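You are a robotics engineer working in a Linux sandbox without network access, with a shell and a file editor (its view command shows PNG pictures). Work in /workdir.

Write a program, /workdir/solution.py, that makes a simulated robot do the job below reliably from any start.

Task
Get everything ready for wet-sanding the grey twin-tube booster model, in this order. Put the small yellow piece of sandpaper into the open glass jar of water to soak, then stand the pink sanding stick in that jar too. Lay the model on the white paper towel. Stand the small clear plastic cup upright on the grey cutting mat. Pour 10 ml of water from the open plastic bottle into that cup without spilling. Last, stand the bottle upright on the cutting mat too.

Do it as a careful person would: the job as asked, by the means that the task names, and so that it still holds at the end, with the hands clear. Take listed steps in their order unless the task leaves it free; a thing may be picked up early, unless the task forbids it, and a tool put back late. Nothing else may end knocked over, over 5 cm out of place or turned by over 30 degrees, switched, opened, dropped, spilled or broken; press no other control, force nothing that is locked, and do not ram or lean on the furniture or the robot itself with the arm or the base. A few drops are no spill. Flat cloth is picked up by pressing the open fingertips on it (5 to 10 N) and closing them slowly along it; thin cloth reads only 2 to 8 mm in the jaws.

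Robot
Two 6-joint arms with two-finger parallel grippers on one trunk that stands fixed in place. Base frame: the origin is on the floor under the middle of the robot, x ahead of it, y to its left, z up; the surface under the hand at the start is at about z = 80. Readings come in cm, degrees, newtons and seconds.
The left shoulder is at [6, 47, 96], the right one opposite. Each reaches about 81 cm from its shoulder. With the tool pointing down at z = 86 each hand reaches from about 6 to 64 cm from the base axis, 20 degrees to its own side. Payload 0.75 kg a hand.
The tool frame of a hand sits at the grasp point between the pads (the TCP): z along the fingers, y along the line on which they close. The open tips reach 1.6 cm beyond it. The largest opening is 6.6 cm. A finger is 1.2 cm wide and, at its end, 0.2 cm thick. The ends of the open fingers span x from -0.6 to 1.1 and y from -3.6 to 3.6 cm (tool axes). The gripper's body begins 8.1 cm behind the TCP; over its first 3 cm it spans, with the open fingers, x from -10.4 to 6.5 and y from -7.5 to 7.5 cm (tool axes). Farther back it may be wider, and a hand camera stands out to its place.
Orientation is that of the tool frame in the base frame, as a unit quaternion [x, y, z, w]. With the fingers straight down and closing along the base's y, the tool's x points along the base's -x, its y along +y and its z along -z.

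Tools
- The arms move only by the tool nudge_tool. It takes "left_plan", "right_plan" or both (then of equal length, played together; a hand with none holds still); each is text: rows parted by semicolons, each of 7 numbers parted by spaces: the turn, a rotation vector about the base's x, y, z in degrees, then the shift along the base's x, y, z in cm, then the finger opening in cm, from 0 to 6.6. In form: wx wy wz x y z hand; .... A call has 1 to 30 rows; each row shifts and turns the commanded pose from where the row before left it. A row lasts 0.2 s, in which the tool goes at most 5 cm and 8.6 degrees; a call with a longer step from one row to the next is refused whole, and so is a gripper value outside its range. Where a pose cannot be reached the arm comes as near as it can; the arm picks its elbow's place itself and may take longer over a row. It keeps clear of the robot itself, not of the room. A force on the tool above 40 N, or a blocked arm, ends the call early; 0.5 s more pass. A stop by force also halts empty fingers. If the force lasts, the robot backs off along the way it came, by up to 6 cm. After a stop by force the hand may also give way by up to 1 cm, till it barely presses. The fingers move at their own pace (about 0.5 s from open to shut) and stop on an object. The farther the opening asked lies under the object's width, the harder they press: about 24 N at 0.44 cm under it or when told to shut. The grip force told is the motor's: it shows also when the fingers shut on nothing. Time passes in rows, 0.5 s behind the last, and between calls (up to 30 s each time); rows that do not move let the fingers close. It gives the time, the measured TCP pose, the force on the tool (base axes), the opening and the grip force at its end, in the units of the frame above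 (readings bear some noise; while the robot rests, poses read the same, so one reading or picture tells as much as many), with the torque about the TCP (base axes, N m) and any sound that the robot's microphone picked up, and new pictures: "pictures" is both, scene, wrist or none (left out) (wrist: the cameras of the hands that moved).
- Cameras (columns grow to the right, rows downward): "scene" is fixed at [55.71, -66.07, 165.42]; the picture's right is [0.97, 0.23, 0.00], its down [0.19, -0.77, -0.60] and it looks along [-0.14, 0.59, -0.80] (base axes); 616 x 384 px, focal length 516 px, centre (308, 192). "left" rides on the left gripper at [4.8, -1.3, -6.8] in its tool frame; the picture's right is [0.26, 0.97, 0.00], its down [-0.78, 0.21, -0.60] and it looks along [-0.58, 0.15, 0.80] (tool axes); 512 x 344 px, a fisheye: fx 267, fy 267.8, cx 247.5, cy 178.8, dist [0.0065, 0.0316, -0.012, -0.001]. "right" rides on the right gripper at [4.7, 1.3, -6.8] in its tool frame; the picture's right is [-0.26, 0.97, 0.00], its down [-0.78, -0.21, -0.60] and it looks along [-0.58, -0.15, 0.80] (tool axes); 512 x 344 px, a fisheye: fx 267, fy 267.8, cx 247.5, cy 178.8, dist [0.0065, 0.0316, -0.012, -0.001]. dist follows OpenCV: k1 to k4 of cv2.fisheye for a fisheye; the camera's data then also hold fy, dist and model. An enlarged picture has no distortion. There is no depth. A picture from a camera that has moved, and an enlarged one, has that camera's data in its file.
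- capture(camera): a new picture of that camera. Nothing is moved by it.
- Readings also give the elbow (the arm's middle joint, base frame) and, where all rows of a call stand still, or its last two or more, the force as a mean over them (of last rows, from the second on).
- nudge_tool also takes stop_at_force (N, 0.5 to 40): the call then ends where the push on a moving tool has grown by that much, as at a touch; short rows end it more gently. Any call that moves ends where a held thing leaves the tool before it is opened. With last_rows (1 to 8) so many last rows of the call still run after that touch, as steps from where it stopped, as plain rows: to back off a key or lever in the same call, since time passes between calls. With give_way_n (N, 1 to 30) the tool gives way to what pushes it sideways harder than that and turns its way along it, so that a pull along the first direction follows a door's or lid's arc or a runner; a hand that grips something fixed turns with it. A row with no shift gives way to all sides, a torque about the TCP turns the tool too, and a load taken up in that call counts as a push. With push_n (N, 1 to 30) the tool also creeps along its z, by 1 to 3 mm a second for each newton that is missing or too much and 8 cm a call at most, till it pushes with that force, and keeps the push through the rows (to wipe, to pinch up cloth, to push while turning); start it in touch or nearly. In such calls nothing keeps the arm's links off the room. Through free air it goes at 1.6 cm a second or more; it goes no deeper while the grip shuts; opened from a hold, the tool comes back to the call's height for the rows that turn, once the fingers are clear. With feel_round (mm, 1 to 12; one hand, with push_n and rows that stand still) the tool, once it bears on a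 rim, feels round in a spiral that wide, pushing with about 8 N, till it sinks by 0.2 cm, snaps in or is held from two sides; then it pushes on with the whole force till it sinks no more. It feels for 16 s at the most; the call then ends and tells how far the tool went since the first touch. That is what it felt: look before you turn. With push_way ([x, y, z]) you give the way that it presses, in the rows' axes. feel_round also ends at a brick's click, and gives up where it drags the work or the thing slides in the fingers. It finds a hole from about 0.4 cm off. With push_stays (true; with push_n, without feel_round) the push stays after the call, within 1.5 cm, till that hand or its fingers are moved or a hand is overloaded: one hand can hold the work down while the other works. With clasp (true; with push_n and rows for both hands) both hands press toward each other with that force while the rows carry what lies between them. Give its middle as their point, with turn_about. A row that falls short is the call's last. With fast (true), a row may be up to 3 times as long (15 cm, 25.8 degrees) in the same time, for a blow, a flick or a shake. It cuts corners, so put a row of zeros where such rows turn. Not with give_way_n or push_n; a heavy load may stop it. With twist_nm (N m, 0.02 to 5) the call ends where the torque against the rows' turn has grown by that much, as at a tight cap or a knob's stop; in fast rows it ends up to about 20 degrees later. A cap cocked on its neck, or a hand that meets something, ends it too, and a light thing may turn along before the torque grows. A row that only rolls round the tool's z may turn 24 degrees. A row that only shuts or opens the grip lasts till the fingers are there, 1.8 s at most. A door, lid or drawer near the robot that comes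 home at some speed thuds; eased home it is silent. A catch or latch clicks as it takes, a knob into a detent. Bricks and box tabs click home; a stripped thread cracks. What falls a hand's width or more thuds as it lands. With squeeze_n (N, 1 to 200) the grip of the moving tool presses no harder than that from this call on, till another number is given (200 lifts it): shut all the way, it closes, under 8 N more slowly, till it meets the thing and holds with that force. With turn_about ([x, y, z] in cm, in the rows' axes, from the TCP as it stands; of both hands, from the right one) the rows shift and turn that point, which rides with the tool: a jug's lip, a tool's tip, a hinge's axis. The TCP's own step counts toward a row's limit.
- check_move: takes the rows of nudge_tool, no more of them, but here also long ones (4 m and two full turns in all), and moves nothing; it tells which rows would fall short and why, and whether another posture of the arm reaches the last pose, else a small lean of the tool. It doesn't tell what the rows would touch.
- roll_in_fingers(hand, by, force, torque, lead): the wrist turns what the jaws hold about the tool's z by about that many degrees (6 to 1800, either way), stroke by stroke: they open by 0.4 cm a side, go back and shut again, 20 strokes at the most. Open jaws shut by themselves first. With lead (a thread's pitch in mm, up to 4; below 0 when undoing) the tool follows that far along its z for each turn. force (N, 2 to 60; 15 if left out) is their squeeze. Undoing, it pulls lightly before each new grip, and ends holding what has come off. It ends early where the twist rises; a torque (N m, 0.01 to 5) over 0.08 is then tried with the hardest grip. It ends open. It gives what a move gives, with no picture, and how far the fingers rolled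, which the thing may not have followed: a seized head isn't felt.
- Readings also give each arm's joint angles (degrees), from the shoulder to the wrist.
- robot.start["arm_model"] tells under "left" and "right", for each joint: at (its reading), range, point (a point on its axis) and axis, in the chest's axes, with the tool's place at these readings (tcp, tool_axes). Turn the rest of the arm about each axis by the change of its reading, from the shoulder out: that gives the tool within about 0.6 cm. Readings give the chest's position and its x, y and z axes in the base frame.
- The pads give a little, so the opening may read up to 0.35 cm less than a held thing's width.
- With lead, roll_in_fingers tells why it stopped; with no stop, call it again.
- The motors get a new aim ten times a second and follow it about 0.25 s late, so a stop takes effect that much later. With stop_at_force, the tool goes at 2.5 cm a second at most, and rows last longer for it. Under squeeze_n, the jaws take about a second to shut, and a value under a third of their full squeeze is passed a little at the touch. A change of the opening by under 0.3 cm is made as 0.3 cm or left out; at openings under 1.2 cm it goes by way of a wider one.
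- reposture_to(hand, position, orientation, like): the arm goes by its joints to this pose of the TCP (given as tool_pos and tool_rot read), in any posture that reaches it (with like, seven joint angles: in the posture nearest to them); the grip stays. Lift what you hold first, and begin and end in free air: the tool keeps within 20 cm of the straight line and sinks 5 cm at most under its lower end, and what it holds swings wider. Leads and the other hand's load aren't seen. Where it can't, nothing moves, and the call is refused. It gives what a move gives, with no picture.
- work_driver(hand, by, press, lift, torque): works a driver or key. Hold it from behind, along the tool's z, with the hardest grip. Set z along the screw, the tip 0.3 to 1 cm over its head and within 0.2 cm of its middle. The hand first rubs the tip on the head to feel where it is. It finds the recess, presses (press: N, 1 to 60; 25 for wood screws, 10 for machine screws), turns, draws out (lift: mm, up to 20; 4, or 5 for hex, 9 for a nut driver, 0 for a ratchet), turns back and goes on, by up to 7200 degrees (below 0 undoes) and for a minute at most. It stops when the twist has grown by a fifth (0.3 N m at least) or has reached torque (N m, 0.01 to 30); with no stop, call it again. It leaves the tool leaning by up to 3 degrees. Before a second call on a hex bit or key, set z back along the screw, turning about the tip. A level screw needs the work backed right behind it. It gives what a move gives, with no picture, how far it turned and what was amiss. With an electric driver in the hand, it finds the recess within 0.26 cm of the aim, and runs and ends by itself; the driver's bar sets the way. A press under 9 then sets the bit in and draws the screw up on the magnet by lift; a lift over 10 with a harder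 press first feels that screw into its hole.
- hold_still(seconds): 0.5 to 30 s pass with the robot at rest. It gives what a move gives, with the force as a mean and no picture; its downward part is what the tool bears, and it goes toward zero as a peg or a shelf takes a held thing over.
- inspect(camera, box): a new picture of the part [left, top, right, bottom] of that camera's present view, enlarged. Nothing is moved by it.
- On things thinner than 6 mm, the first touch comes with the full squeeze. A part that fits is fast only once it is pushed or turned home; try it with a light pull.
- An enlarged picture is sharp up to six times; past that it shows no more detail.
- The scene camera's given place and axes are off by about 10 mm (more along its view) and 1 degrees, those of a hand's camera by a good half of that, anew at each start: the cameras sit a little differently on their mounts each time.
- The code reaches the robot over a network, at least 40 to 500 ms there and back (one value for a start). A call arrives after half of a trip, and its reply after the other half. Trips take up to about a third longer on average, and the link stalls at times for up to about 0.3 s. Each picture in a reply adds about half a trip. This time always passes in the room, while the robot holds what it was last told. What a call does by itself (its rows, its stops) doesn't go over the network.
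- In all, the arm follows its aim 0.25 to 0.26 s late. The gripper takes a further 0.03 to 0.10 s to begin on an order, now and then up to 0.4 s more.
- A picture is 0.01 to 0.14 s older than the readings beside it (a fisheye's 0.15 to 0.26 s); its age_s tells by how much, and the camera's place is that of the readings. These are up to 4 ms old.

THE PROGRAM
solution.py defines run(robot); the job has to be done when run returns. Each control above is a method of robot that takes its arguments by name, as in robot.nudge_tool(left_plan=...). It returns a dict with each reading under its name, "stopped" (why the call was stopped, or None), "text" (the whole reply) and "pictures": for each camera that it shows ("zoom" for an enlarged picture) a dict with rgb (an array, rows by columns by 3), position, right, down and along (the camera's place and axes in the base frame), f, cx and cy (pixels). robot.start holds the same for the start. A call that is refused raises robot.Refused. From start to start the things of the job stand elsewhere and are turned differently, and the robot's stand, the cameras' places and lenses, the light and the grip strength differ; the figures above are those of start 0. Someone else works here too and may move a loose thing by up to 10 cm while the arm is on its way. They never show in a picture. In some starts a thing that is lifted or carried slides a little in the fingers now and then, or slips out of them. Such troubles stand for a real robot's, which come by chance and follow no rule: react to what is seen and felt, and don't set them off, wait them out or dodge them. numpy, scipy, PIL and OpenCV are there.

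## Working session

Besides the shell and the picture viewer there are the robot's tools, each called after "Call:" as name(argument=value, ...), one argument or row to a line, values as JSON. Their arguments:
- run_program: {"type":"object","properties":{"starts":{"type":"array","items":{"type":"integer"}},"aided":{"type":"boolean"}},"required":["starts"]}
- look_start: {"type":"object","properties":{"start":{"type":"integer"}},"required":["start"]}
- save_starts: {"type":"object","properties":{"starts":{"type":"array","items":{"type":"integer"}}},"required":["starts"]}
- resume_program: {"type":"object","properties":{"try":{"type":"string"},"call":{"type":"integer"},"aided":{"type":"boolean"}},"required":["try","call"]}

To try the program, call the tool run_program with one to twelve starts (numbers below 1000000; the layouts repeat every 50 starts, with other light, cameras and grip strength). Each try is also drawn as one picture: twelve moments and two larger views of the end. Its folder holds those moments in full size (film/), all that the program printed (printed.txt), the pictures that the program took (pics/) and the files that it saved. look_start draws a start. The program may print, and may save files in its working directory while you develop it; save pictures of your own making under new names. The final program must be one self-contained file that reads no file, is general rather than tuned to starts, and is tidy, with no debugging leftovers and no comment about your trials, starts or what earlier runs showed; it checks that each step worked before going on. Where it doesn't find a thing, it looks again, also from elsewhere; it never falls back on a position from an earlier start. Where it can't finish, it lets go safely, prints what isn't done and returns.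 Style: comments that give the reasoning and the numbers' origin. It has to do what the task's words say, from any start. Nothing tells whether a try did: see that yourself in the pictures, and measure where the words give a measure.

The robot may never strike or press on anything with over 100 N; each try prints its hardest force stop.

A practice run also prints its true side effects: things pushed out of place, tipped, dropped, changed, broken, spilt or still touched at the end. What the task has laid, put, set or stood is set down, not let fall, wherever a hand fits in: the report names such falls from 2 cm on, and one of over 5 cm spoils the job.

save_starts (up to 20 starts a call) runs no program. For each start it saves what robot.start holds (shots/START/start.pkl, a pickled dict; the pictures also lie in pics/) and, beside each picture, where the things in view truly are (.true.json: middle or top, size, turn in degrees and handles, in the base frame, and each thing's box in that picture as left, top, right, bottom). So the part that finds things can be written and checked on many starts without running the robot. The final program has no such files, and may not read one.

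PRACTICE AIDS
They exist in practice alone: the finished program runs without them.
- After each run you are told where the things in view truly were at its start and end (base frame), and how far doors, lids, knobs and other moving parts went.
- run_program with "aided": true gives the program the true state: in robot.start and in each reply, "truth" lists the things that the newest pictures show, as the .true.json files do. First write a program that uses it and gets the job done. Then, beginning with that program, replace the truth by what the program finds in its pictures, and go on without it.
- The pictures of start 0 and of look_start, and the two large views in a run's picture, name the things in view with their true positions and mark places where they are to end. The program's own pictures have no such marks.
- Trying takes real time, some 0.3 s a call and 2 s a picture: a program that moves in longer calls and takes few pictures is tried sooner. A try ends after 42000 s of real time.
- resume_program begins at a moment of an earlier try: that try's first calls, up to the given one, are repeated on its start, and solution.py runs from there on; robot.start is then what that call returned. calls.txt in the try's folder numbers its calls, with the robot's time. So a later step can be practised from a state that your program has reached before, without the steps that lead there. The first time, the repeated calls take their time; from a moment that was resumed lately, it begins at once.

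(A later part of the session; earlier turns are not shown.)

```bash
cd /workdir; cat src/a_head.py src/b_mat.py src/c_arm.py
```

```text
"""Get the bench ready for wet-sanding the booster model.

Units are cm, degrees and seconds, in the robot's base frame.
"""
import itertools
from dataclasses import dataclass, replace
from functools import partial

import cv2
import numpy as np
from scipy.ndimage import map_coordinates
from scipy.optimize import least_squares
from scipy.spatial import cKDTree
from scipy.spatial.transform import Rotation


def note(tag, **data):
    pass


TRIES = 4  # how often anything is tried before it is given up


class Trouble(Exception):
    """A step did not work out; the message says what was seen or felt."""


# ---------------------------------------------------------------- geometry

X, Y, UP = np.eye(3)
DOWNWARD = np.diag([-1.0, 1.0, -1.0])  # tool axes with the fingers straight down
TABLE = 80.0                           # given height of the bench
MAT_TOP = TABLE + 0.2


def turn(vector):
    """Rotation matrix (or stack of them) from a rotation vector in degrees."""
    return Rotation.from_rotvec(np.asarray(vector, float), degrees=True).as_matrix()


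def turn_vector(matrix):
    return Rotation.from_matrix(matrix).as_rotvec(degrees=True)


def spin(axis, angle):
    """Rotation about coordinate axis 0, 1 or 2; the angle may be an array."""
    a = np.radians(angle)
    i, j = (axis + 1) % 3, (axis + 2) % 3
    matrix = np.zeros(np.shape(a) + (3, 3))
    matrix[..., axis, axis] = 1
    matrix[..., i, i] = matrix[..., j, j] = np.cos(a)
    matrix[..., j, i] = np.sin(a)
    matrix[..., i, j] = -np.sin(a)
    return matrix


def heading(angle):
    """Level unit vector with that azimuth."""
    return spin(2, angle)[..., 0]


def azimuth(vector):
    return np.degrees(np.arctan2(vector[..., 1], vector[..., 0]))


def wrap(angle, period=360):
    return (angle + period / 2) % period - period / 2


def norm(vector):
    return np.linalg.norm(vector, axis=-1)


def unit(vector):
    return vector / (norm(vector)[..., None] + 1e-12)


def at_height(point, z):
    return np.array([point[0], point[1], z], float)


def leaning(toward, lean, roll=0.0):
    """Tool axes with the fingers leaning from the vertical toward an azimuth."""
    return spin(2, toward) @ spin(1, -np.asarray(lean, float)) @ DOWNWARD @ spin(2, roll)


def circle(radius, z, count=48):
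    return heading(np.arange(count) * 360 / count) * radius + UP * z


def combinations(*choices):
    """One array per choice, together running through all their combinations."""
    return np.array(list(itertools.product(*choices)), float).T


@dataclass
class Pose:
    """A frame, or a stack of frames: origin p and axes R (as columns)."""
    p: np.ndarray
    R: np.ndarray

    def __matmul__(self, other):
        return Pose(self.p + (self.R @ other.p[..., None])[..., 0], self.R @ other.R)

    def __getitem__(self, index):
        return Pose(self.p[index], self.R[index])

    def inverse(self):
        back = np.swapaxes(self.R, -1, -2)
        return Pose(-(back @ self.p[..., None])[..., 0], back)

    def place(self, points):
        """Points given in this frame, in the base frame."""
        return points @ np.swapaxes(self.R, -1, -2) + self.p[..., None, :]

    def shifted(self, shift):
        return Pose(self.p + shift, self.R)

    def backed(self, distance):
        """Drawn back along the fingers."""
        return Pose(self.p - self.R[..., 2] * distance, self.R)

    def toward(self, goal, step=1.0, angle_step=3.0):
        """Poses along the straight line to the goal, both ends included."""
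        angle = turn_vector(goal.R @ self.R.T)
        count = int(max(norm(goal.p - self.p) / step, norm(angle) / angle_step)) + 2
        share = np.linspace(0, 1, count)[:, None]
        return Pose(self.p + share * (goal.p - self.p), turn(share * angle) @ self.R)


def small_pose(six):
    """Pose from a rotation vector and a shift."""
    return Pose(np.array(six[3:6], float), turn(six[:3]))


def flat_pose(x, y, z, yaw=0.0):
    x, y, z, yaw = np.broadcast_arrays(x, y, z, yaw)
    return Pose(np.stack([x, y, z], -1).astype(float), spin(2, yaw))


# ---------------------------------------------------------------- pictures

@dataclass
class View:
    """A picture with its lens and the camera's pose (x right, y down, z along)."""
    rgb: np.ndarray
    pose: Pose
    focal: np.ndarray
    centre: np.ndarray
    fisheye: np.ndarray = None

    @classmethod
    def of(cls, picture):
        axes = np.stack([picture[k] for k in ("right", "down", "along")], 1)
        pose = Pose(np.array(picture["position"], float), Rotation.from_matrix(axes).as_matrix())
        focal = np.array([picture["f"], picture.get("fy", picture["f"])])
        return cls(picture["rgb"].astype(np.float32), pose, focal,
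                   np.array([picture["cx"], picture["cy"]]),
                   picture["dist"] if picture.get("model") == "fisheye" else None)

    @property
    def grey(self):
        return cv2.cvtColor(self.rgb, cv2.COLOR_RGB2GRAY)

    def pixel(self, points):
        return self.project((points - self.pose.p) @ self.pose.R)

    def project(self, local):
        across, depth = local[..., :2], local[..., 2:]
        if self.fisheye is None:
            return across / np.maximum(depth, 1e-3) * self.focal + self.centre
        radius = norm(across)[..., None] + 1e-9
        angle = np.minimum(np.arctan2(radius, depth), 1.6)
        bent = angle * np.polyval([*self.fisheye[::-1], 1], angle ** 2)
        return across / radius * bent * self.focal + self.centre

    def inside(self, pixels, border=3):
        size = np.array(self.rgb.shape[1::-1])
        return ((pixels >= border) & (pixels < size - 1 - border)).all(-1)

    def sample(self, image, points):
        """The image at a 2-d array of 3-d points; 0 outside the picture."""
        pixels = np.clip(self.pixel(points), -9, 9999).astype(np.float32)
        return cv2.remap(image, pixels[..., 0], pixels[..., 1], cv2.INTER_LINEAR)

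    def silhouette(self, points):
        """The pixels that a convex body with these points covers."""
        mask = np.zeros(self.rgb.shape[:2], np.uint8)
        if ((points - self.pose.p) @ self.pose.R[:, 2] > 1).all():
            cv2.fillConvexPoly(mask, cv2.convexHull(self.pixel(points).round().astype(np.int32)), 1)
        return mask > 0

    def without(self, things):
        """The picture with these things blanked out."""
        rgb = self.rgb.copy()
        for thing in things:
            rgb[self.silhouette(thing.points)] = np.nan
        return replace(self, rgb=rgb)


def plane_grid(half_x, half_y, cell):
    """Points of a level grid round the origin, indexed [x, y]."""
    xs, ys = (np.arange(-round(h / cell), round(h / cell) + 1) * cell for h in (half_x, half_y))
    return np.stack(np.meshgrid(xs, ys, [0.0], indexing="ij"), -1)[:, :, 0]


def blur(image, sigma):
    return cv2.GaussianBlur(image, (0, 0), sigma)


def peak(values):
    """Fractional index and height of each row's largest inner value."""
    j = values[:, 1:-1].argmax(1) + 1
    before, top, after = (values[np.arange(len(j)), j + k] for k in (-1, 0, 1))
    return j + np.clip((before - after) / np.minimum(2 * (before - 2 * top + after), -1e-6), -0.5, 0.5), top


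def crossings(view, points, normals, tangents):
    """For points on outlines: pixel, direction across the outline there, pixels per cm that way."""
    pixels = view.pixel(points)
    along = unit(view.pixel(points + 0.02 * tangents) - pixels)
    across = along[:, ::-1] * [1, -1]
    scale = ((view.pixel(points + 0.02 * normals) - pixels) * across).sum(1) / 0.02
    return pixels, across * np.where(scale < 0, -1, 1)[:, None], np.abs(scale)


def profiles(image, pixels, across, offsets, width=1.5):
    """The image across each outline point at these pixel offsets, averaged a little along it."""
    spots = pixels[:, None] + offsets[..., None] * across[:, None]
    along = (across[:, ::-1] * [1, -1])[:, None]
    return sum(map_coordinates(image, np.moveaxis(spots + k * along, -1, 0)[::-1], order=1, mode="nearest")
               for k in (-width, 0, width)) / 3


# ---------------------------------------------------------------- the mat as a ruler

INCH = 2.54
MAT_HALF = np.array([16.55, 24.2])  # the "18 x 12" mat with its margins, measured
FINGER_GREY = 45                    # the robot is darker than this, the mat is lighter


def mat_marks():
    """Points on the mat's print, their normals (toward the lighter side) and which are thin lines.

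    The print is an inch grid with concentric squares of 2, 4, 6 and 8 inches in the middle.
    """
    marks = []
    for normal in (X, -X, Y, -Y):
        along = np.cross(UP, normal)
        for half, sign in ((1, 1), (2, -1), (3, 1), (4, -1)):
            marks += [((normal * half + along * t) * INCH, normal * sign, 0)
                      for t in np.arange(0.25 - half, half, 0.5)]
        reach, length = abs(normal[:2] @ MAT_HALF), abs(along[:2] @ MAT_HALF) - 1.6
        marks += [(normal * reach + along * t, normal, 0) for t in np.arange(-length, length, 1.5)]
    for normal, along, lines, length in ((X, Y, 5, 8), (Y, X, 8, 5)):
        marks += [((normal * i + along * t) * INCH, normal, 1) for i in range(-lines, lines + 1)
                  for t in np.arange(0.25 - length, length, 0.5) if max(abs(i), abs(t)) > 4.1]
    points, normals, thin = map(np.array, zip(*marks))
    return points, normals, thin.astype(bool)


MAT_POINTS, MAT_NORMALS, MAT_THIN = mat_marks()


def mat_is_light(points):
    """Where the squares' print, or the bench round the mat, is light."""
    ring = np.abs(points[..., :2]).max(-1) / INCH
    return ((ring < 4) & (ring % 2 > 1)) | (np.abs(points[..., :2]) > MAT_HALF).any(-1)


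def match_mat(view, guess, reach, yaws):
    """The mat's rough pose in this view, by matching its light and dark areas."""
    cell = 0.5
    pattern = mat_is_light(plane_grid(18, 26, cell)).astype(np.float32)
    pattern -= blur(pattern, 6)
    grid, grey, found = plane_grid(18 + reach, 26 + reach, cell), view.grey, []
    for yaw in yaws:
        frame = guess @ flat_pose(0, 0, 0, yaw)
        top = view.sample(grey, grid @ frame.R.T + frame.p)
        seen = (top > FINGER_GREY + 10).astype(np.float32)
        top = (top - blur(top * seen, 6) / (blur(seen, 6) + 1e-3)) * seen
        score = cv2.matchTemplate(top, pattern, cv2.TM_CCORR)
        i, j = np.unravel_index(score.argmax(), score.shape)
        found.append((score.max(), frame @ flat_pose(i * cell - reach, j * cell - reach, 0)))
    return max(found, key=lambda item: item[0])[1]


@dataclass
class MatSight:
    """Marks of the mat found in one picture."""
    view: View          # posed in the mat's frame
    points: np.ndarray
    pixels: np.ndarray
    across: np.ndarray
    share: float        # of the marks with an edge nearby, how many fit

    def misfit(self, camera):
        """Pixel distances from the marks, were the camera at this pose in the mat's frame."""
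        return ((replace(self.view, pose=camera).pixel(self.points) - self.pixels) * self.across).sum(1)

    @property
    def good(self):
        return len(self.points) > 130 and self.share > 0.8


def sight_mat(view, mat, reaches=(1.5, 1.2, 1.0, 0.6, 0.4, 0.25, 0.2)):
    """Fit the camera's pose to the print, searching less and less far (cm) round each mark."""
    view, grey = replace(view, pose=mat.inverse() @ view.pose), view.grey
    for reach in reaches:
        pixels, across, scale = crossings(view, MAT_POINTS, MAT_NORMALS, np.cross(MAT_NORMALS, UP))
        # The grid lines repeat each inch, so they only count once the search is shorter than half that.
        used = view.inside(pixels) & (~MAT_THIN | ((reach < 1.1) & (scale > 3)))
        span = np.maximum(reach * scale[used], 2.5)[:, None]
        offsets = np.linspace(-1, 1, 41) * span
        far_in, near_in, on, near_out, far_out = (
            profiles(grey, pixels[used], across[used], offsets + k) for k in (-2.2, -1.2, 0, 1.2, 2.2))
        line = (2 * on - far_in - far_out) * (np.abs(far_in - far_out) < 25)
        step = (near_out - near_in) * (np.minimum(near_in, far_in) > FINGER_GREY - 10)
        index, height = peak(np.where(MAT_THIN[used, None], line, step))
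        found = pixels[used] + across[used] * (index[:, None] / 20 - 1) * span
        clear = height > 12
        sight = MatSight(view, MAT_POINTS[used][clear], found[clear], across[used][clear], 0.0)
        if clear.sum() < 30:
            return sight
        fit = least_squares(lambda x: sight.misfit(view.pose @ small_pose(x)), np.zeros(6), loss="cauchy",
                            f_scale=max(0.4, 0.15 * np.median(span)), max_nfev=15)
        view = replace(view, pose=view.pose @ small_pose(fit.x))
    fits = np.abs(fit.fun) < 0.7
    return MatSight(view, sight.points[fits], sight.pixels[fits], sight.across[fits], fits.mean())


def seek_mat(view, mat):
    """As sight_mat, for a camera whose pose may be off by several centimetres and degrees."""
    level = unit(np.cross(mat.p - view.pose.p, UP))
    for nod in (0, -3, 3, -6, 6):
        nodded = replace(view, pose=Pose(view.pose.p, turn(nod * level) @ view.pose.R))
        sight = sight_mat(nodded, match_mat(nodded, mat, 10, range(-9, 10, 3)))
        if sight.good:
            break
    return sight


def find_mat(views):
    """The mat's pose, from whichever picture shows it best."""
    found = []
    for view in views:
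        # Searched: any turn, within 30 cm of the middle of the arms' reach ahead.
        rough = match_mat(view, flat_pose(55, 0, MAT_TOP), 30, np.arange(-90, 90, 5))
        sight = sight_mat(view, rough)
        if sight.good:
            found.append((len(sight.points), rough))
    if not found:
        raise Trouble("the cutting mat is not to be seen")
    return max(found, key=lambda item: item[0])[1]


# ---------------------------------------------------------------- one arm

JOINTS = [0, 1, 3, 4, 5, 6]  # the third of the seven read joints is fixed
WIDE_OPEN = 6.6
TIP = 1.6  # the fingertips' reach beyond the TCP
# A finger's cross-sections, measured on pictures of the hand: tool z, the inner and the outer face
# from the pad's plane, least and greatest x.
FINGER = np.array([[-6, 0.5, 2.8, -3.2, 3.0], [-4, 0.5, 2.5, -2.2, 2.4], [-2, 0.1, 1.7, -1.4, 1.7],
                   [0, 0.0, 0.9, -0.5, 1.2], [TIP, 0.0, 0.2, 0.0, 0.8]])
# The boxes behind the fingers, likewise: the rail, the block on its side, the camera, the wrist.
HAND_BOXES = [[(-3.3, 3), (-7.5, 7.5), (-10.8, -7)], [(-11.2, -4), (-2.4, 2.4), (-13.7, -9.5)],
              [(4, 6.5), (-2.6, 2.6), (-9.3, -7)], [(-2.6, 2.6), (-2.6, 2.6), (-22, -11)]]
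FOREARM_RADIUS = 3.5


def box_points(ranges, spacing=2.0):
    return combinations(*(np.linspace(a, b, int((b - a) / spacing) + 2) for a, b in ranges)).T


def finger_points(opening):
    heights = np.linspace(-6, TIP, 9)
    sections = np.array([np.interp(heights, FINGER[:, 0], column) for column in FINGER.T]).T
    return np.array([(x, side * (opening / 2 + y), z) for z, inner, outer, low, high in sections
                     for side in (-1, 1) for y in (inner, outer) for x in (low, (low + high) / 2, high)])


HAND_POINTS = np.vstack([box_points(box) for box in HAND_BOXES])


class Arm:
    """Kinematics, calibration and motion of one arm.

    Joint angles here are the true ones (reading plus calibrated offset), with the left arm's mirrored
    signs undone: waist, shoulder, elbow, forearm roll, wrist bend, tool roll.
    """

    def __init__(self, robot, side):
        self.robot, self.side = robot, side
        model = robot.start["arm_model"][side]
        self.outward = 1 if side == "left" else -1
        self.signs = np.array([-self.outward, 1, 1, -self.outward, 1, -self.outward])
        shoulder, elbow, wrist = np.array(model["point"])[[1, 3, 5]]
        self.shoulder = shoulder + np.round(robot.start["chest position"], 1)
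        self.lengths = norm(np.diff([shoulder, elbow, wrist, model["tcp"]], axis=0))
        self.crook = np.degrees(np.arccos(unit(elbow - shoulder)[2])) - model["at"][1]
        self.limits = np.array(model["range"])[JOINTS]
        self.offsets = np.zeros(6)  # true joint angles less their readings
        self.mount = np.zeros(6)    # the hand camera's true pose in its given one
        self.extra_lead = np.zeros((2, 6))  # learnt on the way, see leads()
        self.opening = WIDE_OPEN
        self.held = None            # the thing in the fingers, posed in the tool frame
        self.read(robot.start)
        self.aim = self.q - self.offsets
        self.lens = View.of(robot.start["pictures"][side])
        self.camera = self.read_pose.inverse() @ self.lens.pose  # in the tool frame
        self.unhidden = np.ones(self.lens.rgb.shape[:2], np.uint8)  # the pixels that open fingers leave free
        fingers = finger_points(WIDE_OPEN)
        for finger in (fingers[fingers[:, 1] < 0], fingers[fingers[:, 1] > 0]):
            pixels = self.lens.pixel(self.read_pose.place(finger)).round().astype(np.int32)
            cv2.fillConvexPoly(self.unhidden, cv2.convexHull(pixels), 0)

    # -- kinematics

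    def links(self, q):
        """Elbow, wrist and tool pose for joint angles (or a stack of them)."""
        waist = spin(2, q[..., 0])
        upper, fore = waist @ spin(1, q[..., 1] + self.crook), waist @ spin(1, q[..., 1] + q[..., 2])
        axes = fore @ spin(2, q[..., 3]) @ spin(1, q[..., 4]) @ spin(2, q[..., 5])
        elbow = self.shoulder + self.lengths[0] * upper[..., 2]
        wrist = elbow + self.lengths[1] * fore[..., 2]
        return elbow, wrist, Pose(wrist + self.lengths[2] * axes[..., 2], axes)

    def tool(self, q):
        return self.links(q)[2]

    def solve(self, pose):
        """Joint angles for a tool pose (or a stack), elbow up and wrist bend positive; NaN out of reach."""
        upper, fore, hand = self.lengths
        wrist = pose.p - hand * pose.R[..., 2] - self.shoulder
        cosine = (norm(wrist) ** 2 - upper ** 2 - fore ** 2) / (2 * upper * fore)
        bend = np.arccos(np.where(np.abs(cosine) <= 1, cosine, np.nan))
        rise = (np.arctan2(norm(wrist[..., :2]), wrist[..., 2])
                - np.arctan2(fore * np.sin(bend), upper + fore * np.cos(bend)))
        waist, pitch, shoulder = azimuth(wrist), np.degrees(rise + bend), np.degrees(rise) - self.crook
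        rest = np.swapaxes(spin(2, waist) @ spin(1, pitch), -1, -2) @ pose.R
        return np.stack([waist, shoulder, pitch - shoulder, azimuth(rest[..., 2]),
                         np.degrees(np.arccos(np.clip(rest[..., 2, 2], -1, 1))),
                         np.degrees(np.arctan2(rest[..., 2, 1], -rest[..., 2, 0]))], -1)

    def ease(self, q):
        """Degrees to the nearest joint limit, stretched elbow or straight wrist; below 0 is no use.

        Near the last two, small tool moves need big joint moves and friction reads as a large force.
        """
        room = np.minimum(q - self.limits[:, 0], self.limits[:, 1] - q).min(-1) - 12
        return np.nan_to_num(np.minimum(room, np.minimum(q[..., 2] - self.crook - 26, q[..., 4] - 11)), nan=-99)

    def body(self, q):
        """Points on the hand behind the fingers and on the forearm's underside and flanks."""
        elbow, wrist, tool = self.links(q)
        spine = elbow[..., None, :] + np.linspace(0.2, 1, 9)[:, None] * (wrist - elbow)[..., None, :]
        aside = unit(np.cross(wrist - elbow, UP))[..., None, :]
        return np.concatenate([tool.place(HAND_POINTS)]
                              + [spine + FOREARM_RADIUS * way for way in (aside, -aside, -UP)], -2)

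    def outline(self, q):
        """Points on hand, fingers, forearm and load, for one posture or a stack."""
        tool = self.tool(q)
        parts = [self.body(q), tool.place(finger_points(WIDE_OPEN))]
        return np.concatenate(parts + ([tool.place(self.held.points)] if self.held else []), -2)

    def sees(self, poses, points):
        """For each tool pose, the share of the points that its camera would show."""
        pixels = self.lens.project((poses @ self.camera).inverse().place(points))
        return cv2.remap(self.unhidden, pixels.astype(np.float32), None, cv2.INTER_NEAREST).mean(1)

    # -- readings

    def read(self, reply):
        self.read_q = np.array(reply[self.side + "_joint angles"])[JOINTS] * self.signs
        self.read_pose = Pose(np.array(reply[self.side + "_tool_pos"]),
                              Rotation.from_quat(reply[self.side + "_tool_rot"]).as_matrix())
        self.width = reply[self.side + "_gripper_width"]
        self.time = reply["time"]

    def correction(self, read_q, offsets):
        """The rigid move from where the hand is read to where it truly is."""
        return self.tool(read_q + offsets) @ self.tool(read_q).inverse()

    @property
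    def pose(self):
        return self.correction(self.read_q, self.offsets) @ self.read_pose

    @property
    def hold(self):
        """The tool's pose in the frame of the thing that it holds."""
        return self.held.pose.inverse()

    @property
    def load(self):
        """The held thing, posed in the base frame."""
        return self.held.at(self.pose @ self.held.pose)

    @property
    def q(self):
        """True joint angles. They are read to 0.1 degrees only; the finer tool position trims them."""
        trim = np.linalg.lstsq(self.jacobian(self.read_q)[:3], self.read_pose.p - self.tool(self.read_q).p,
                               rcond=None)[0]
        return self.read_q + self.offsets + trim

    def jacobian(self, q):
        """Tool shift (cm) and turn (degrees) for one degree of each joint."""
        here, there = self.tool(q), self.tool(q + 0.01 * np.eye(6))
        return np.hstack([there.p - here.p, turn_vector(there.R @ here.R.T)]).T / 0.01

    def true_view(self, view, read_q=None):
        """A picture of the hand camera, posed as the calibration says."""
        correction = self.correction(self.read_q if read_q is None else read_q, self.offsets)
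        return replace(view, pose=correction @ view.pose @ small_pose(self.mount))

    # -- motion

    def send(self, aims, **options):
        """Play these joint aims, one a row, as the tool steps that nudge_tool takes."""
        poses = self.tool(np.vstack([self.aim, aims]))
        rows = []
        for k in range(len(aims)):
            step = np.r_[turn_vector(poses.R[k + 1] @ poses.R[k].T), poses.p[k + 1] - poses.p[k]]
            parts = int(max(norm(step[:3]) / 8.4, norm(step[3:]) / 4.9)) + 1  # a row's limits
            rows += [" ".join(f"{v:.4f}" for v in (*step / parts, self.opening))] * parts
        calls = -(-len(rows) // 30)
        for chunk in np.array_split(rows, calls):
            reply = self.robot.nudge_tool(**{self.side + "_plan": "; ".join(chunk)}, **options)
            self.read(reply)
            if reply["stopped"]:
                self.aim = self.q - self.offsets
                raise Trouble(f"the {self.side} arm was stopped: {reply['stopped']}")
        self.aim = aims[-1]
        return reply

    def leads(self, q):
        """How far the aim must lead each joint to move it down (first row) or up its scale.

        Measured over many moves. Friction grows with the load, so lifting the shoulder takes a lead in
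        proportion to the hand's reach, while in lowering it friction and weight cancel.
        """
        _, wrist, tool = self.links(q)
        reach = norm(((wrist + tool.p) / 2 - self.shoulder)[:2])
        return self.extra_lead + [[-0.2, -0.053 * reach, -1.05, -0.25, -0.3, -0.25],
                                  [0.2, 0.0, 0.25, 0.25, 0.25, 0.25]]

    def follow(self, path, pace=1.0, free=True, **options):
        """Move along a path of joint angles, leading each joint by its dead band.

        At pace 1 a row goes 3 cm or 6 degrees. In free air the miss at the end corrects the leads, but by
        no more than friction varies: a hand that was held up would wind them up without end.
        """
        start, each = self.q, np.arange(6)
        path = np.vstack([start, path[1:]])
        shifts = norm(np.diff(self.tool(path).p, axis=0))
        clock = np.r_[0, np.cumsum(np.maximum(shifts / 3, np.abs(np.diff(path, axis=0)).max(1) / 6) + 1e-6)]
        # Set off and arrive gently, so that water does not slop and nothing overshoots.
        share = np.linspace(0, 1, int(1.4 * clock[-1] / pace) + 2)
        share -= 0.1 * np.sin(2 * np.pi * share)
        wanted = np.stack([np.interp(share * clock[-1], clock, joint) for joint in path.T], 1)
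        lead, stuck, aims = self.aim - (start - self.offsets), start, []
        moved, rising = np.zeros(6, bool), np.zeros(6, int)
        for q in wanted[1:]:
            moves = np.abs(q - stuck) > 0.05
            moved, rising = moved | moves, np.where(moves, q > stuck, rising)
            stuck = np.where(moves, q, stuck)
            aims.append(q - self.offsets + np.where(moved, self.leads(q)[rising, each], lead))
        reply = self.send(np.array(aims), **options)
        if free:
            self.extra_lead[rising, each] += 0.5 * np.clip(wanted[-1] - self.q, -1.0, 1.0) * moved
            self.extra_lead = np.clip(self.extra_lead, -0.7, 0.7)
        return reply

    def line(self, goal, pace=1.0, **options):
        """Move the tool straight to a pose."""
        path = self.solve(self.pose.toward(goal))
        if np.isnan(path).any() or np.abs(np.diff(path, axis=0)).max() > 25:
            raise Trouble(f"the {self.side} arm cannot go straight on from here")
        return self.follow(path, pace, **options)

    def settle(self, goal, within=0.1, tries=6):
        """Trim the tool onto a pose that it is already near; the miss that remains is returned."""
        for _ in range(tries):
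            if norm(goal.p - self.pose.p) < within and norm(turn_vector(goal.R @ self.pose.R.T)) < 12 * within:
                break
            self.line(goal)
        return norm(goal.p - self.pose.p)

    def grip(self, opening, rows=3, **options):
        self.opening = opening
        self.send(np.tile(self.aim, (rows, 1)), **options)
        return self.width

    def reposture(self, q):
        """Go to a posture by the joints. That also makes the commanded pose known exactly."""
        aim = q - self.offsets
        goal = self.tool(aim)
        like = np.zeros(7)
        like[JOINTS] = aim * self.signs
        try:
            self.read(self.robot.reposture_to(hand=self.side, position=goal.p.tolist(), like=like.tolist(),
                                              orientation=Rotation.from_matrix(goal.R).as_quat().tolist()))
        except self.robot.Refused as refusal:
            raise Trouble(f"the {self.side} arm cannot change its posture: {refusal}") from refusal
        self.aim = aim

    def rest(self, **options):
        """Let the arm come to rest, as a picture lags the readings."""
        return self.send(self.aim[None], **options)

    def picture(self):
        return View.of(self.rest(pictures="wrist")["pictures"][self.side])
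```

```bash
cd /workdir; cat src/d_sight.py src/e_things.py
```

```text
# ---------------------------------------------------------------- outlines in pictures

# Mixes of log red, green and blue. Their change across an edge depends neither on the light's colour nor
# on its strength.
LIGHT = np.array([1, 1, 1]) / 3
TINT = np.array([-1, 0.5, 0.5])  # water is blue-green, most of all at its edge
YELLOW = np.array([1, 0, -1])
PINK = np.array([1, -2, 1])


def channel(view, colour, sigma):
    return blur(np.log(view.rgb + 8) @ colour.astype(np.float32), max(sigma, 0.6))


def soften(change):
    return change / np.sqrt(1 + change * change)


def without_blue(view):
    """The picture with all that is deep blue blanked out, as the bottle's ring and cap would pass for water."""
    blue = channel(view, -YELLOW, 0)
    return replace(view, rgb=np.where((blue > np.nanmedian(blue) + 0.6)[..., None], np.nan, view.rgb))


@dataclass
class Edge:
    """Points on an outline, their outward normals, and the colour change that counts as clear there.

    A "step" has more of the colour inside than outside, a "faint" one just that much more, a "line" of some
    width more than on both sides, and "any" is a step of either sign. Two weights are for the light bench and
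    for the dark mat behind it. With a thickness, the face toward the camera is meant. An edge of a round thing
    is given as it looks from the thing's x.
    """
    points: np.ndarray
    normals: np.ndarray
    colour: np.ndarray
    style: str = "step"
    weight: tuple = 1.0
    width: float = 0.0
    thickness: float = 0.0
    round: bool = False

    def agreement(self, view, poses, gap):
        """From -1 to 1 for each pose: how well the picture shows this edge, sampled that far (cm) to either side."""
        local = view.pose.inverse() @ poses
        if self.round:
            local = local @ flat_pose(0, 0, 0, azimuth(local.inverse().p))
        sight = local[len(poses.p) // 2].inverse().p - self.points
        points = self.points + np.outer(np.sign(sight[:, 2]), UP) * self.thickness / 2
        across, along = self.normals, np.cross(self.normals, UP)
        if self.style in ("line", "any"):  # these look the same from the side as from above
            across = unit(np.cross(along, sight))
        across, along = (gap + self.width / 2) * across, 2 * gap * along
        stencil = [-across, across] + {"line": [0 * across], "any": [along - across, along + across]}.get(self.style, [])
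        image = channel(view, self.colour, 0.6 * gap * view.focal[0] / np.median(norm(local.place(points[:1]))))
        answers = []
        for some in np.array_split(np.arange(len(poses.p)), 1 + len(poses.p) // 4000):
            pixels = np.clip(view.project(local[some].place(np.vstack(points + np.array(stencil)))), -9, 9999)
            values = cv2.remap(image, pixels.astype(np.float32), None, cv2.INTER_LINEAR, borderValue=np.nan)
            answers.append(np.nan_to_num(self.answer(*np.split(values, len(stencil), 1))).mean(1))
        return np.concatenate(answers)

    def answer(self, inner, outer, *more):
        step = inner - outer
        if self.style == "faint":
            return step * np.exp((1 - step * step) / 2)
        if self.style == "line":
            return (soften(more[0] - inner) + soften(more[0] - outer)) / 2
        if self.style == "any":  # a true edge changes across and not along; texture does both
            return soften(np.abs(step + more[0] - more[1]) / 2 - np.abs(inner + outer - more[0] - more[1]) / 2)
        return soften(step)


def ring_edge(radius, z, *args, angles=range(0, 360, 12), **options):
    outward = heading(np.array(angles))
    return Edge(radius * outward + np.multiply.outer(z, UP), outward, *args, round=True, **options)


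def side_edges(x, y, z, count, *args, **options):
    """The two edges at y and -y, each reaching from -x to x."""
    along, side = combinations(np.linspace(-x, x, count), (-1, 1))
    return Edge(np.c_[along, side * y, np.full(len(side), z)], np.outer(side, Y), *args, **options)


def end_edges(*args, **options):
    edge = side_edges(*args, **options)
    return replace(edge, points=edge.points[:, [1, 0, 2]], normals=edge.normals[:, [1, 0, 2]])


def box_outline(length, width, z, *args, **options):
    return [side_edges(0.45 * length, width / 2, z, 10, *args, **options),
            end_edges(0.3 * width, length / 2, z, 4, *args, weight=0.6, **options)]


def water_outline(radius, z, **options):
    return [ring_edge(radius, z, TINT / 0.03, **options), ring_edge(radius, z, -LIGHT / 0.08, weight=0.6, **options)]


def evidence(views, outline, poses, gap):
    """How well the views show the outline at each pose. One view gives about 0 by chance and 1 at best.

    They add up as squares, so one clear view counts for more than several vague ones. Of the views from one
    place only the best counts.
    """
    scores, middles = {}, poses.place(outline[0].points.mean(0)[None])[:, 0]
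    weights = np.array([np.broadcast_to(edge.weight, 2) for edge in outline])
    for view in views:
        best = scores.setdefault(tuple(view.pose.p.round(1)), np.zeros(len(middles)))
        shown = view.inside(view.pixel(middles), -40)
        if shown.any():
            parts = [edge.agreement(view, poses[shown], gap) for edge in outline]
            best[shown] = np.maximum(best[shown], ((weights / weights.sum(0)).T @ parts).max(0))
    return np.sqrt(sum((score ** 2 for score in scores.values()), np.zeros(len(middles))))


def fit_outline(views, outline, place, tried, steps, gaps, peaks=1):
    """The numbers for which place(*numbers) fits the outline best, and the evidence there.

    From the best few of the tried numbers it climbs on ever finer grids. The steps are the changes of each
    number that move the outline by about a centimetre.
    """
    tried, steps, found = np.atleast_2d(np.array(tried, float)), np.array(steps, float), []
    pattern = combinations(*[(-2, -1, 0, 1, 2) if step else (0,) for step in steps]).T
    worth = evidence(views, outline, place(*tried.T), gaps[0])
    for _ in range(peaks):
        best = tried[worth.argmax()]
        worth[(np.abs(tried - best) <= 2 * steps).all(1)] = -1
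        for gap in gaps:
            for _ in range(3):
                near = best + pattern * steps * 0.6 * gap
                scores = evidence(views, outline, place(*near.T), gap)
                k = (scores - 1e-4 * norm(pattern)).argmax()
                best = near[k]
                if np.abs(pattern[k]).max() < 2:
                    break
        found.append((best, scores[k]))
    return max(found, key=lambda item: item[1])


# ---------------------------------------------------------------- the things

@dataclass
class Thing:
    """A box, or a round thing with that profile (heights, radii). Its frame is at the middle of its foot."""
    name: str
    size: tuple
    profile: tuple = None
    outline: list = None
    sure: float = 0.45  # the evidence for its outline from which on it counts as seen
    pose: Pose = None

    def at(self, pose):
        return replace(self, pose=pose)

    @property
    def height(self):
        return self.size[2]

    @property
    def middle(self):
        return self.pose.p + self.pose.R[:, 2] * self.height / 2

    def sight(self, view):
        """The direction in which a camera sees its outline."""
        return unit(self.pose.place(self.outline[0].points).mean(0) - view.pose.p)

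    @property
    def turning(self):
        """The turn that moves its outline by about a centimetre; 0 if it is round."""
        return 0 if self.profile else np.degrees(2.4 / self.size[0])

    def distance(self, points):
        half = np.array(self.size) / 2
        local = np.abs((points - self.middle) @ self.pose.R)
        beyond = (np.stack([norm(local[..., :2]), local[..., 2]], -1) - half[1:]) if self.profile else local - half
        return norm(np.maximum(beyond, 0)) + np.minimum(beyond.max(-1), 0)

    @property
    def points(self):
        """Points all over it, in the frame that its pose is given in."""
        length, width, height = self.size
        if self.profile:
            heights = np.linspace(0, height, int(height / 2) + 2)
            local = np.vstack([np.zeros(3)] + [circle(np.interp(z, *self.profile), z, 10) for z in heights])
        else:
            local = box_points([(-length / 2, length / 2), (-width / 2, width / 2), (0, height)])
        return self.pose.place(local)

    def strayed(self, other):
        """How far its farthest point lies from where the other sighting has it."""
        return norm(self.points - other.points).max()


# All sizes were measured on the things themselves. The colour changes that count as clear are about a third
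# of those that they show against the bench.
JAR_MOUTH = 2.5     # inner radius
JAR_FLOOR = 0.45    # thickness
JAR_WATER = 3.9
TUBE_RADIUS = 1.5
TUBE_OFFSET = 2.22  # from the model's middle line to either tube's axis
TUBE_HEIGHT = 1.6   # of the axes; one end rests on its wider skirt
RING = np.array([0, 0, 15.2])  # middle of the blue ring that the cap left on the bottle's neck
LIP = np.array([1.3, 0, 16.3])  # where water leaves a bottle that is tilted toward its x
LABEL_TOP = 9.8
CUP_INSIDE = ((0, 3.8), (1.44, 2.15))  # heights and inner radii
BOTTLE_INSIDE = ((0, 10.5, 14.5, 16.3), (3.0, 3.0, 1.27, 1.27))

PAPER = Thing("sandpaper", (4.8, 3.3, 0.5), None, box_outline(4.8, 3.3, 0.15, YELLOW / 0.35), 0.55)
FOLDED_PAPER = Thing(PAPER.name, (4.8, 2.4, 1.0), None, box_outline(4.8, 1.9, 0.4, YELLOW / 0.35), 0.4)
STICK = Thing("sanding stick", (14.0, 1.9, 0.8), None, box_outline(14.0, 1.9, 0.4, PINK / 0.1, thickness=0.8), 0.5)
# The towel is always a tenth lighter than the bench and a hundredth greener; most other edges are far stronger.
TOWEL = Thing("paper towel", (28.0, 15.5, 0.3), None, box_outline(28.0, 15.5, 0.1, LIGHT / 0.09, "faint")
              + box_outline(28.0, 15.5, 0.1, -PINK / 0.02, "faint"), 0.45)
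# Seen somewhat from the side, as it always is, a tube looks a little wider than it is. The gap is in shadow.
# On the towel the tubes hardly differ in lightness from their own shadow, but they are bluer.
MODEL = Thing("model", (22.2, 7.5, 3.3), None, [
    side_edges(9.5, TUBE_OFFSET + 1.04 * TUBE_RADIUS, TUBE_HEIGHT, 10, LIGHT / 0.12, "any", (0.4, 1)),
    side_edges(9.5, TUBE_OFFSET + 1.04 * TUBE_RADIUS, TUBE_HEIGHT, 10, -YELLOW / 0.02, weight=(1, 0.3)),
    side_edges(9.5, TUBE_OFFSET - 1.04 * TUBE_RADIUS, TUBE_HEIGHT, 10, -LIGHT / 0.25, weight=(0.7, 1.5)),
    side_edges(9.5, TUBE_OFFSET - 1.04 * TUBE_RADIUS, TUBE_HEIGHT, 10, YELLOW / 0.02, weight=(0.7, 0.3)),
    end_edges(TUBE_OFFSET, 11.1, TUBE_HEIGHT + 1.4, 2, LIGHT / 0.2, "any", (0.3, 0.6)),
    end_edges(TUBE_OFFSET, 11.1, TUBE_HEIGHT + 1.4, 2, -YELLOW / 0.02, weight=(0.4, 0.1))], 0.48)
JAR = Thing("jar", (6.0, 6.0, 7.4), ((0, 6.1, 6.6, 7.4), (3.0, 3.0, 2.75, 2.75)),
            water_outline(2.8, JAR_WATER) + [ring_edge(2.62, 7.35, TINT / 0.015, "line", 0.6, 0.3)], 0.5)
# The cup has some water in it already, of which the far edge shows best. Its wall shows as a dark line, inside
# the rim at the sides and under it in front. Against the mat the rim itself is a light line.
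CUP_LINE = np.arange(-120, 121, 10)
CUP = Thing("cup", (4.6, 4.6, 3.8), ((0, 3.8), (1.6, 2.3)), water_outline(1.68, 1.27, angles=range(80, 281, 10)) + [
    ring_edge(2.12, np.interp(np.abs(CUP_LINE), (25, 80), (3.15, 3.77)), -LIGHT / 0.12, "line", (1.6, 0.5), 0.2,
              angles=CUP_LINE),
    ring_edge(2.32, 3.8, LIGHT / 0.12, "line", (0, 2.2), 0.12)], 0.45)
BOTTLE = Thing("bottle", (6.2, 6.2, 16.3), ((0, 10.5, 14.5, 16.3), (3.1, 3.1, 1.4, 1.4)),
               [ring_edge(1.5, RING[2], -YELLOW / 0.25, "line", width=0.4)], 0.5)
ARM_BASE = Thing("arm base", (20.0, 20.0, 20.0), ((0, 20), (10, 10)))
STAND = Thing("robot's stand", (60.0, 120.0, 3.4), pose=flat_pose(-10.7, 0, TABLE))  # it is higher than the bench


def paper_in_water(view, jar):
    """The points in the jar's water at which the picture shows sandpaper, and the share of all its yellow
    that lies there.
    """
    yellow, light = channel(view, YELLOW, 1.5), channel(view, LIGHT, 1.5)
    mask = (yellow > np.median(yellow) + 0.27) & (light < np.median(light) + 0.1) & (light > np.log(FINGER_GREY))
    water = view.silhouette(jar.pose.place(np.vstack([circle(3.0, 0), circle(3.0, JAR_WATER + 0.5)])))
    grid = jar.pose.p + 1.5 * UP + plane_grid(2.8, 2.8, 0.2)
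    spots = grid[(view.sample(mask.astype(np.float32), grid) > 0.5) & (jar.distance(grid) < -0.2)]
    return spots, (mask & water).sum() / max(mask.sum(), 1)


# ---------------------------------------------------------------- water levels

def tint_steps(view, inside, outside, sigma):
    """From -1 to 1: how much more like water the picture is at the first points than at the second."""
    tint = channel(without_blue(view), TINT / 0.03, sigma * view.focal[0] / norm(inside.mean((0, 1)) - view.pose.p))
    shown = view.inside(view.pixel(inside)) & view.inside(view.pixel(outside))
    return np.nan_to_num(soften(view.sample(tint, inside) - view.sample(tint, outside))) * shown


def cup_content(view, cup):
    """Millilitres in the cup, from the far half of the water's edge, and how clearly that shows."""
    levels = np.arange(0.6, 3.5, 0.02)
    outward = heading(azimuth(cup.pose.p - view.pose.p) + np.arange(-70, 71, 4))
    edge = cup.pose.p + np.interp(levels, *CUP_INSIDE)[:, None, None] * outward + levels[:, None, None] * UP
    score = tint_steps(view, edge - 0.09 * outward, edge + 0.09 * outward, 0.05).mean(1)
    level = levels[score.argmax()]
    bottom, top = np.interp([0, level], *CUP_INSIDE)
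    return np.pi * level * (bottom ** 2 + bottom * top + top ** 2) / 3, score.max()


def bottle_interior():
    cells = combinations(*[np.arange(-2.9, 3, 0.2)] * 2, np.arange(0.3, BOTTLE.height, 0.2)).T
    return cells[norm(cells[:, :2]) < np.interp(cells[:, 2], *BOTTLE_INSIDE)] - LIP


BOTTLE_CELLS = bottle_interior()
BRIM_TILTS = np.arange(30, 101)
BRIM_CELLS = np.array([(BOTTLE_CELLS @ spin(1, tilt)[2] < 0).sum() for tilt in BRIM_TILTS])


def tilt_to_brim(view, bottle):
    """Degrees that a tilted bottle lacks before its water reaches the lip, from the waterline in its
    shoulder, and how clearly that line shows.
    """
    tilt, toward = np.degrees(np.arccos(bottle.R[2, 2])), azimuth(bottle.R[:, 2])
    pose, up = Pose(bottle.p, spin(2, toward) @ spin(1, tilt)), spin(1, tilt)[2]
    # For each depth of the surface under the lip: where it meets the wall, at each angle round the bottle.
    depths, around = np.arange(0.1, 7, 0.04), heading(np.arange(-72, 73, 6))
    along = np.arange(LABEL_TOP + 0.3, RING[2] - 0.8, 0.02)
    wall = around[:, None] * np.interp(along, *BOTTLE_INSIDE)[:, None] + along[:, None] * UP
    index = np.array([np.searchsorted((line - LIP) @ up, -depths) for line in wall]).T
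    crossed = (index > 0) & (index < len(along))
    edge = pose.place(wall[np.arange(len(around)), np.minimum(index, len(along) - 1)])
    outward = unit(np.cross(np.gradient(edge, axis=1), UP))
    outward *= np.sign(outward[:, len(around) // 2] @ pose.R[:, 2])[:, None, None]
    score = (tint_steps(view, edge - 0.2 * outward, edge + 0.2 * outward, 0.1) * crossed).sum(1) / (crossed.sum(1) + 5)
    cells = (BOTTLE_CELLS @ up < -depths[score.argmax()]).sum()
    return np.interp(-cells, -BRIM_CELLS, BRIM_TILTS) - tilt, score.max()


def millilitres_per_degree(tilt):
    """How much more leaves a brimming bottle for each further degree."""
    return np.interp(tilt, BRIM_TILTS, -np.convolve(np.gradient(BRIM_CELLS), np.ones(5) / 5, "same")) * 0.2 ** 3
```

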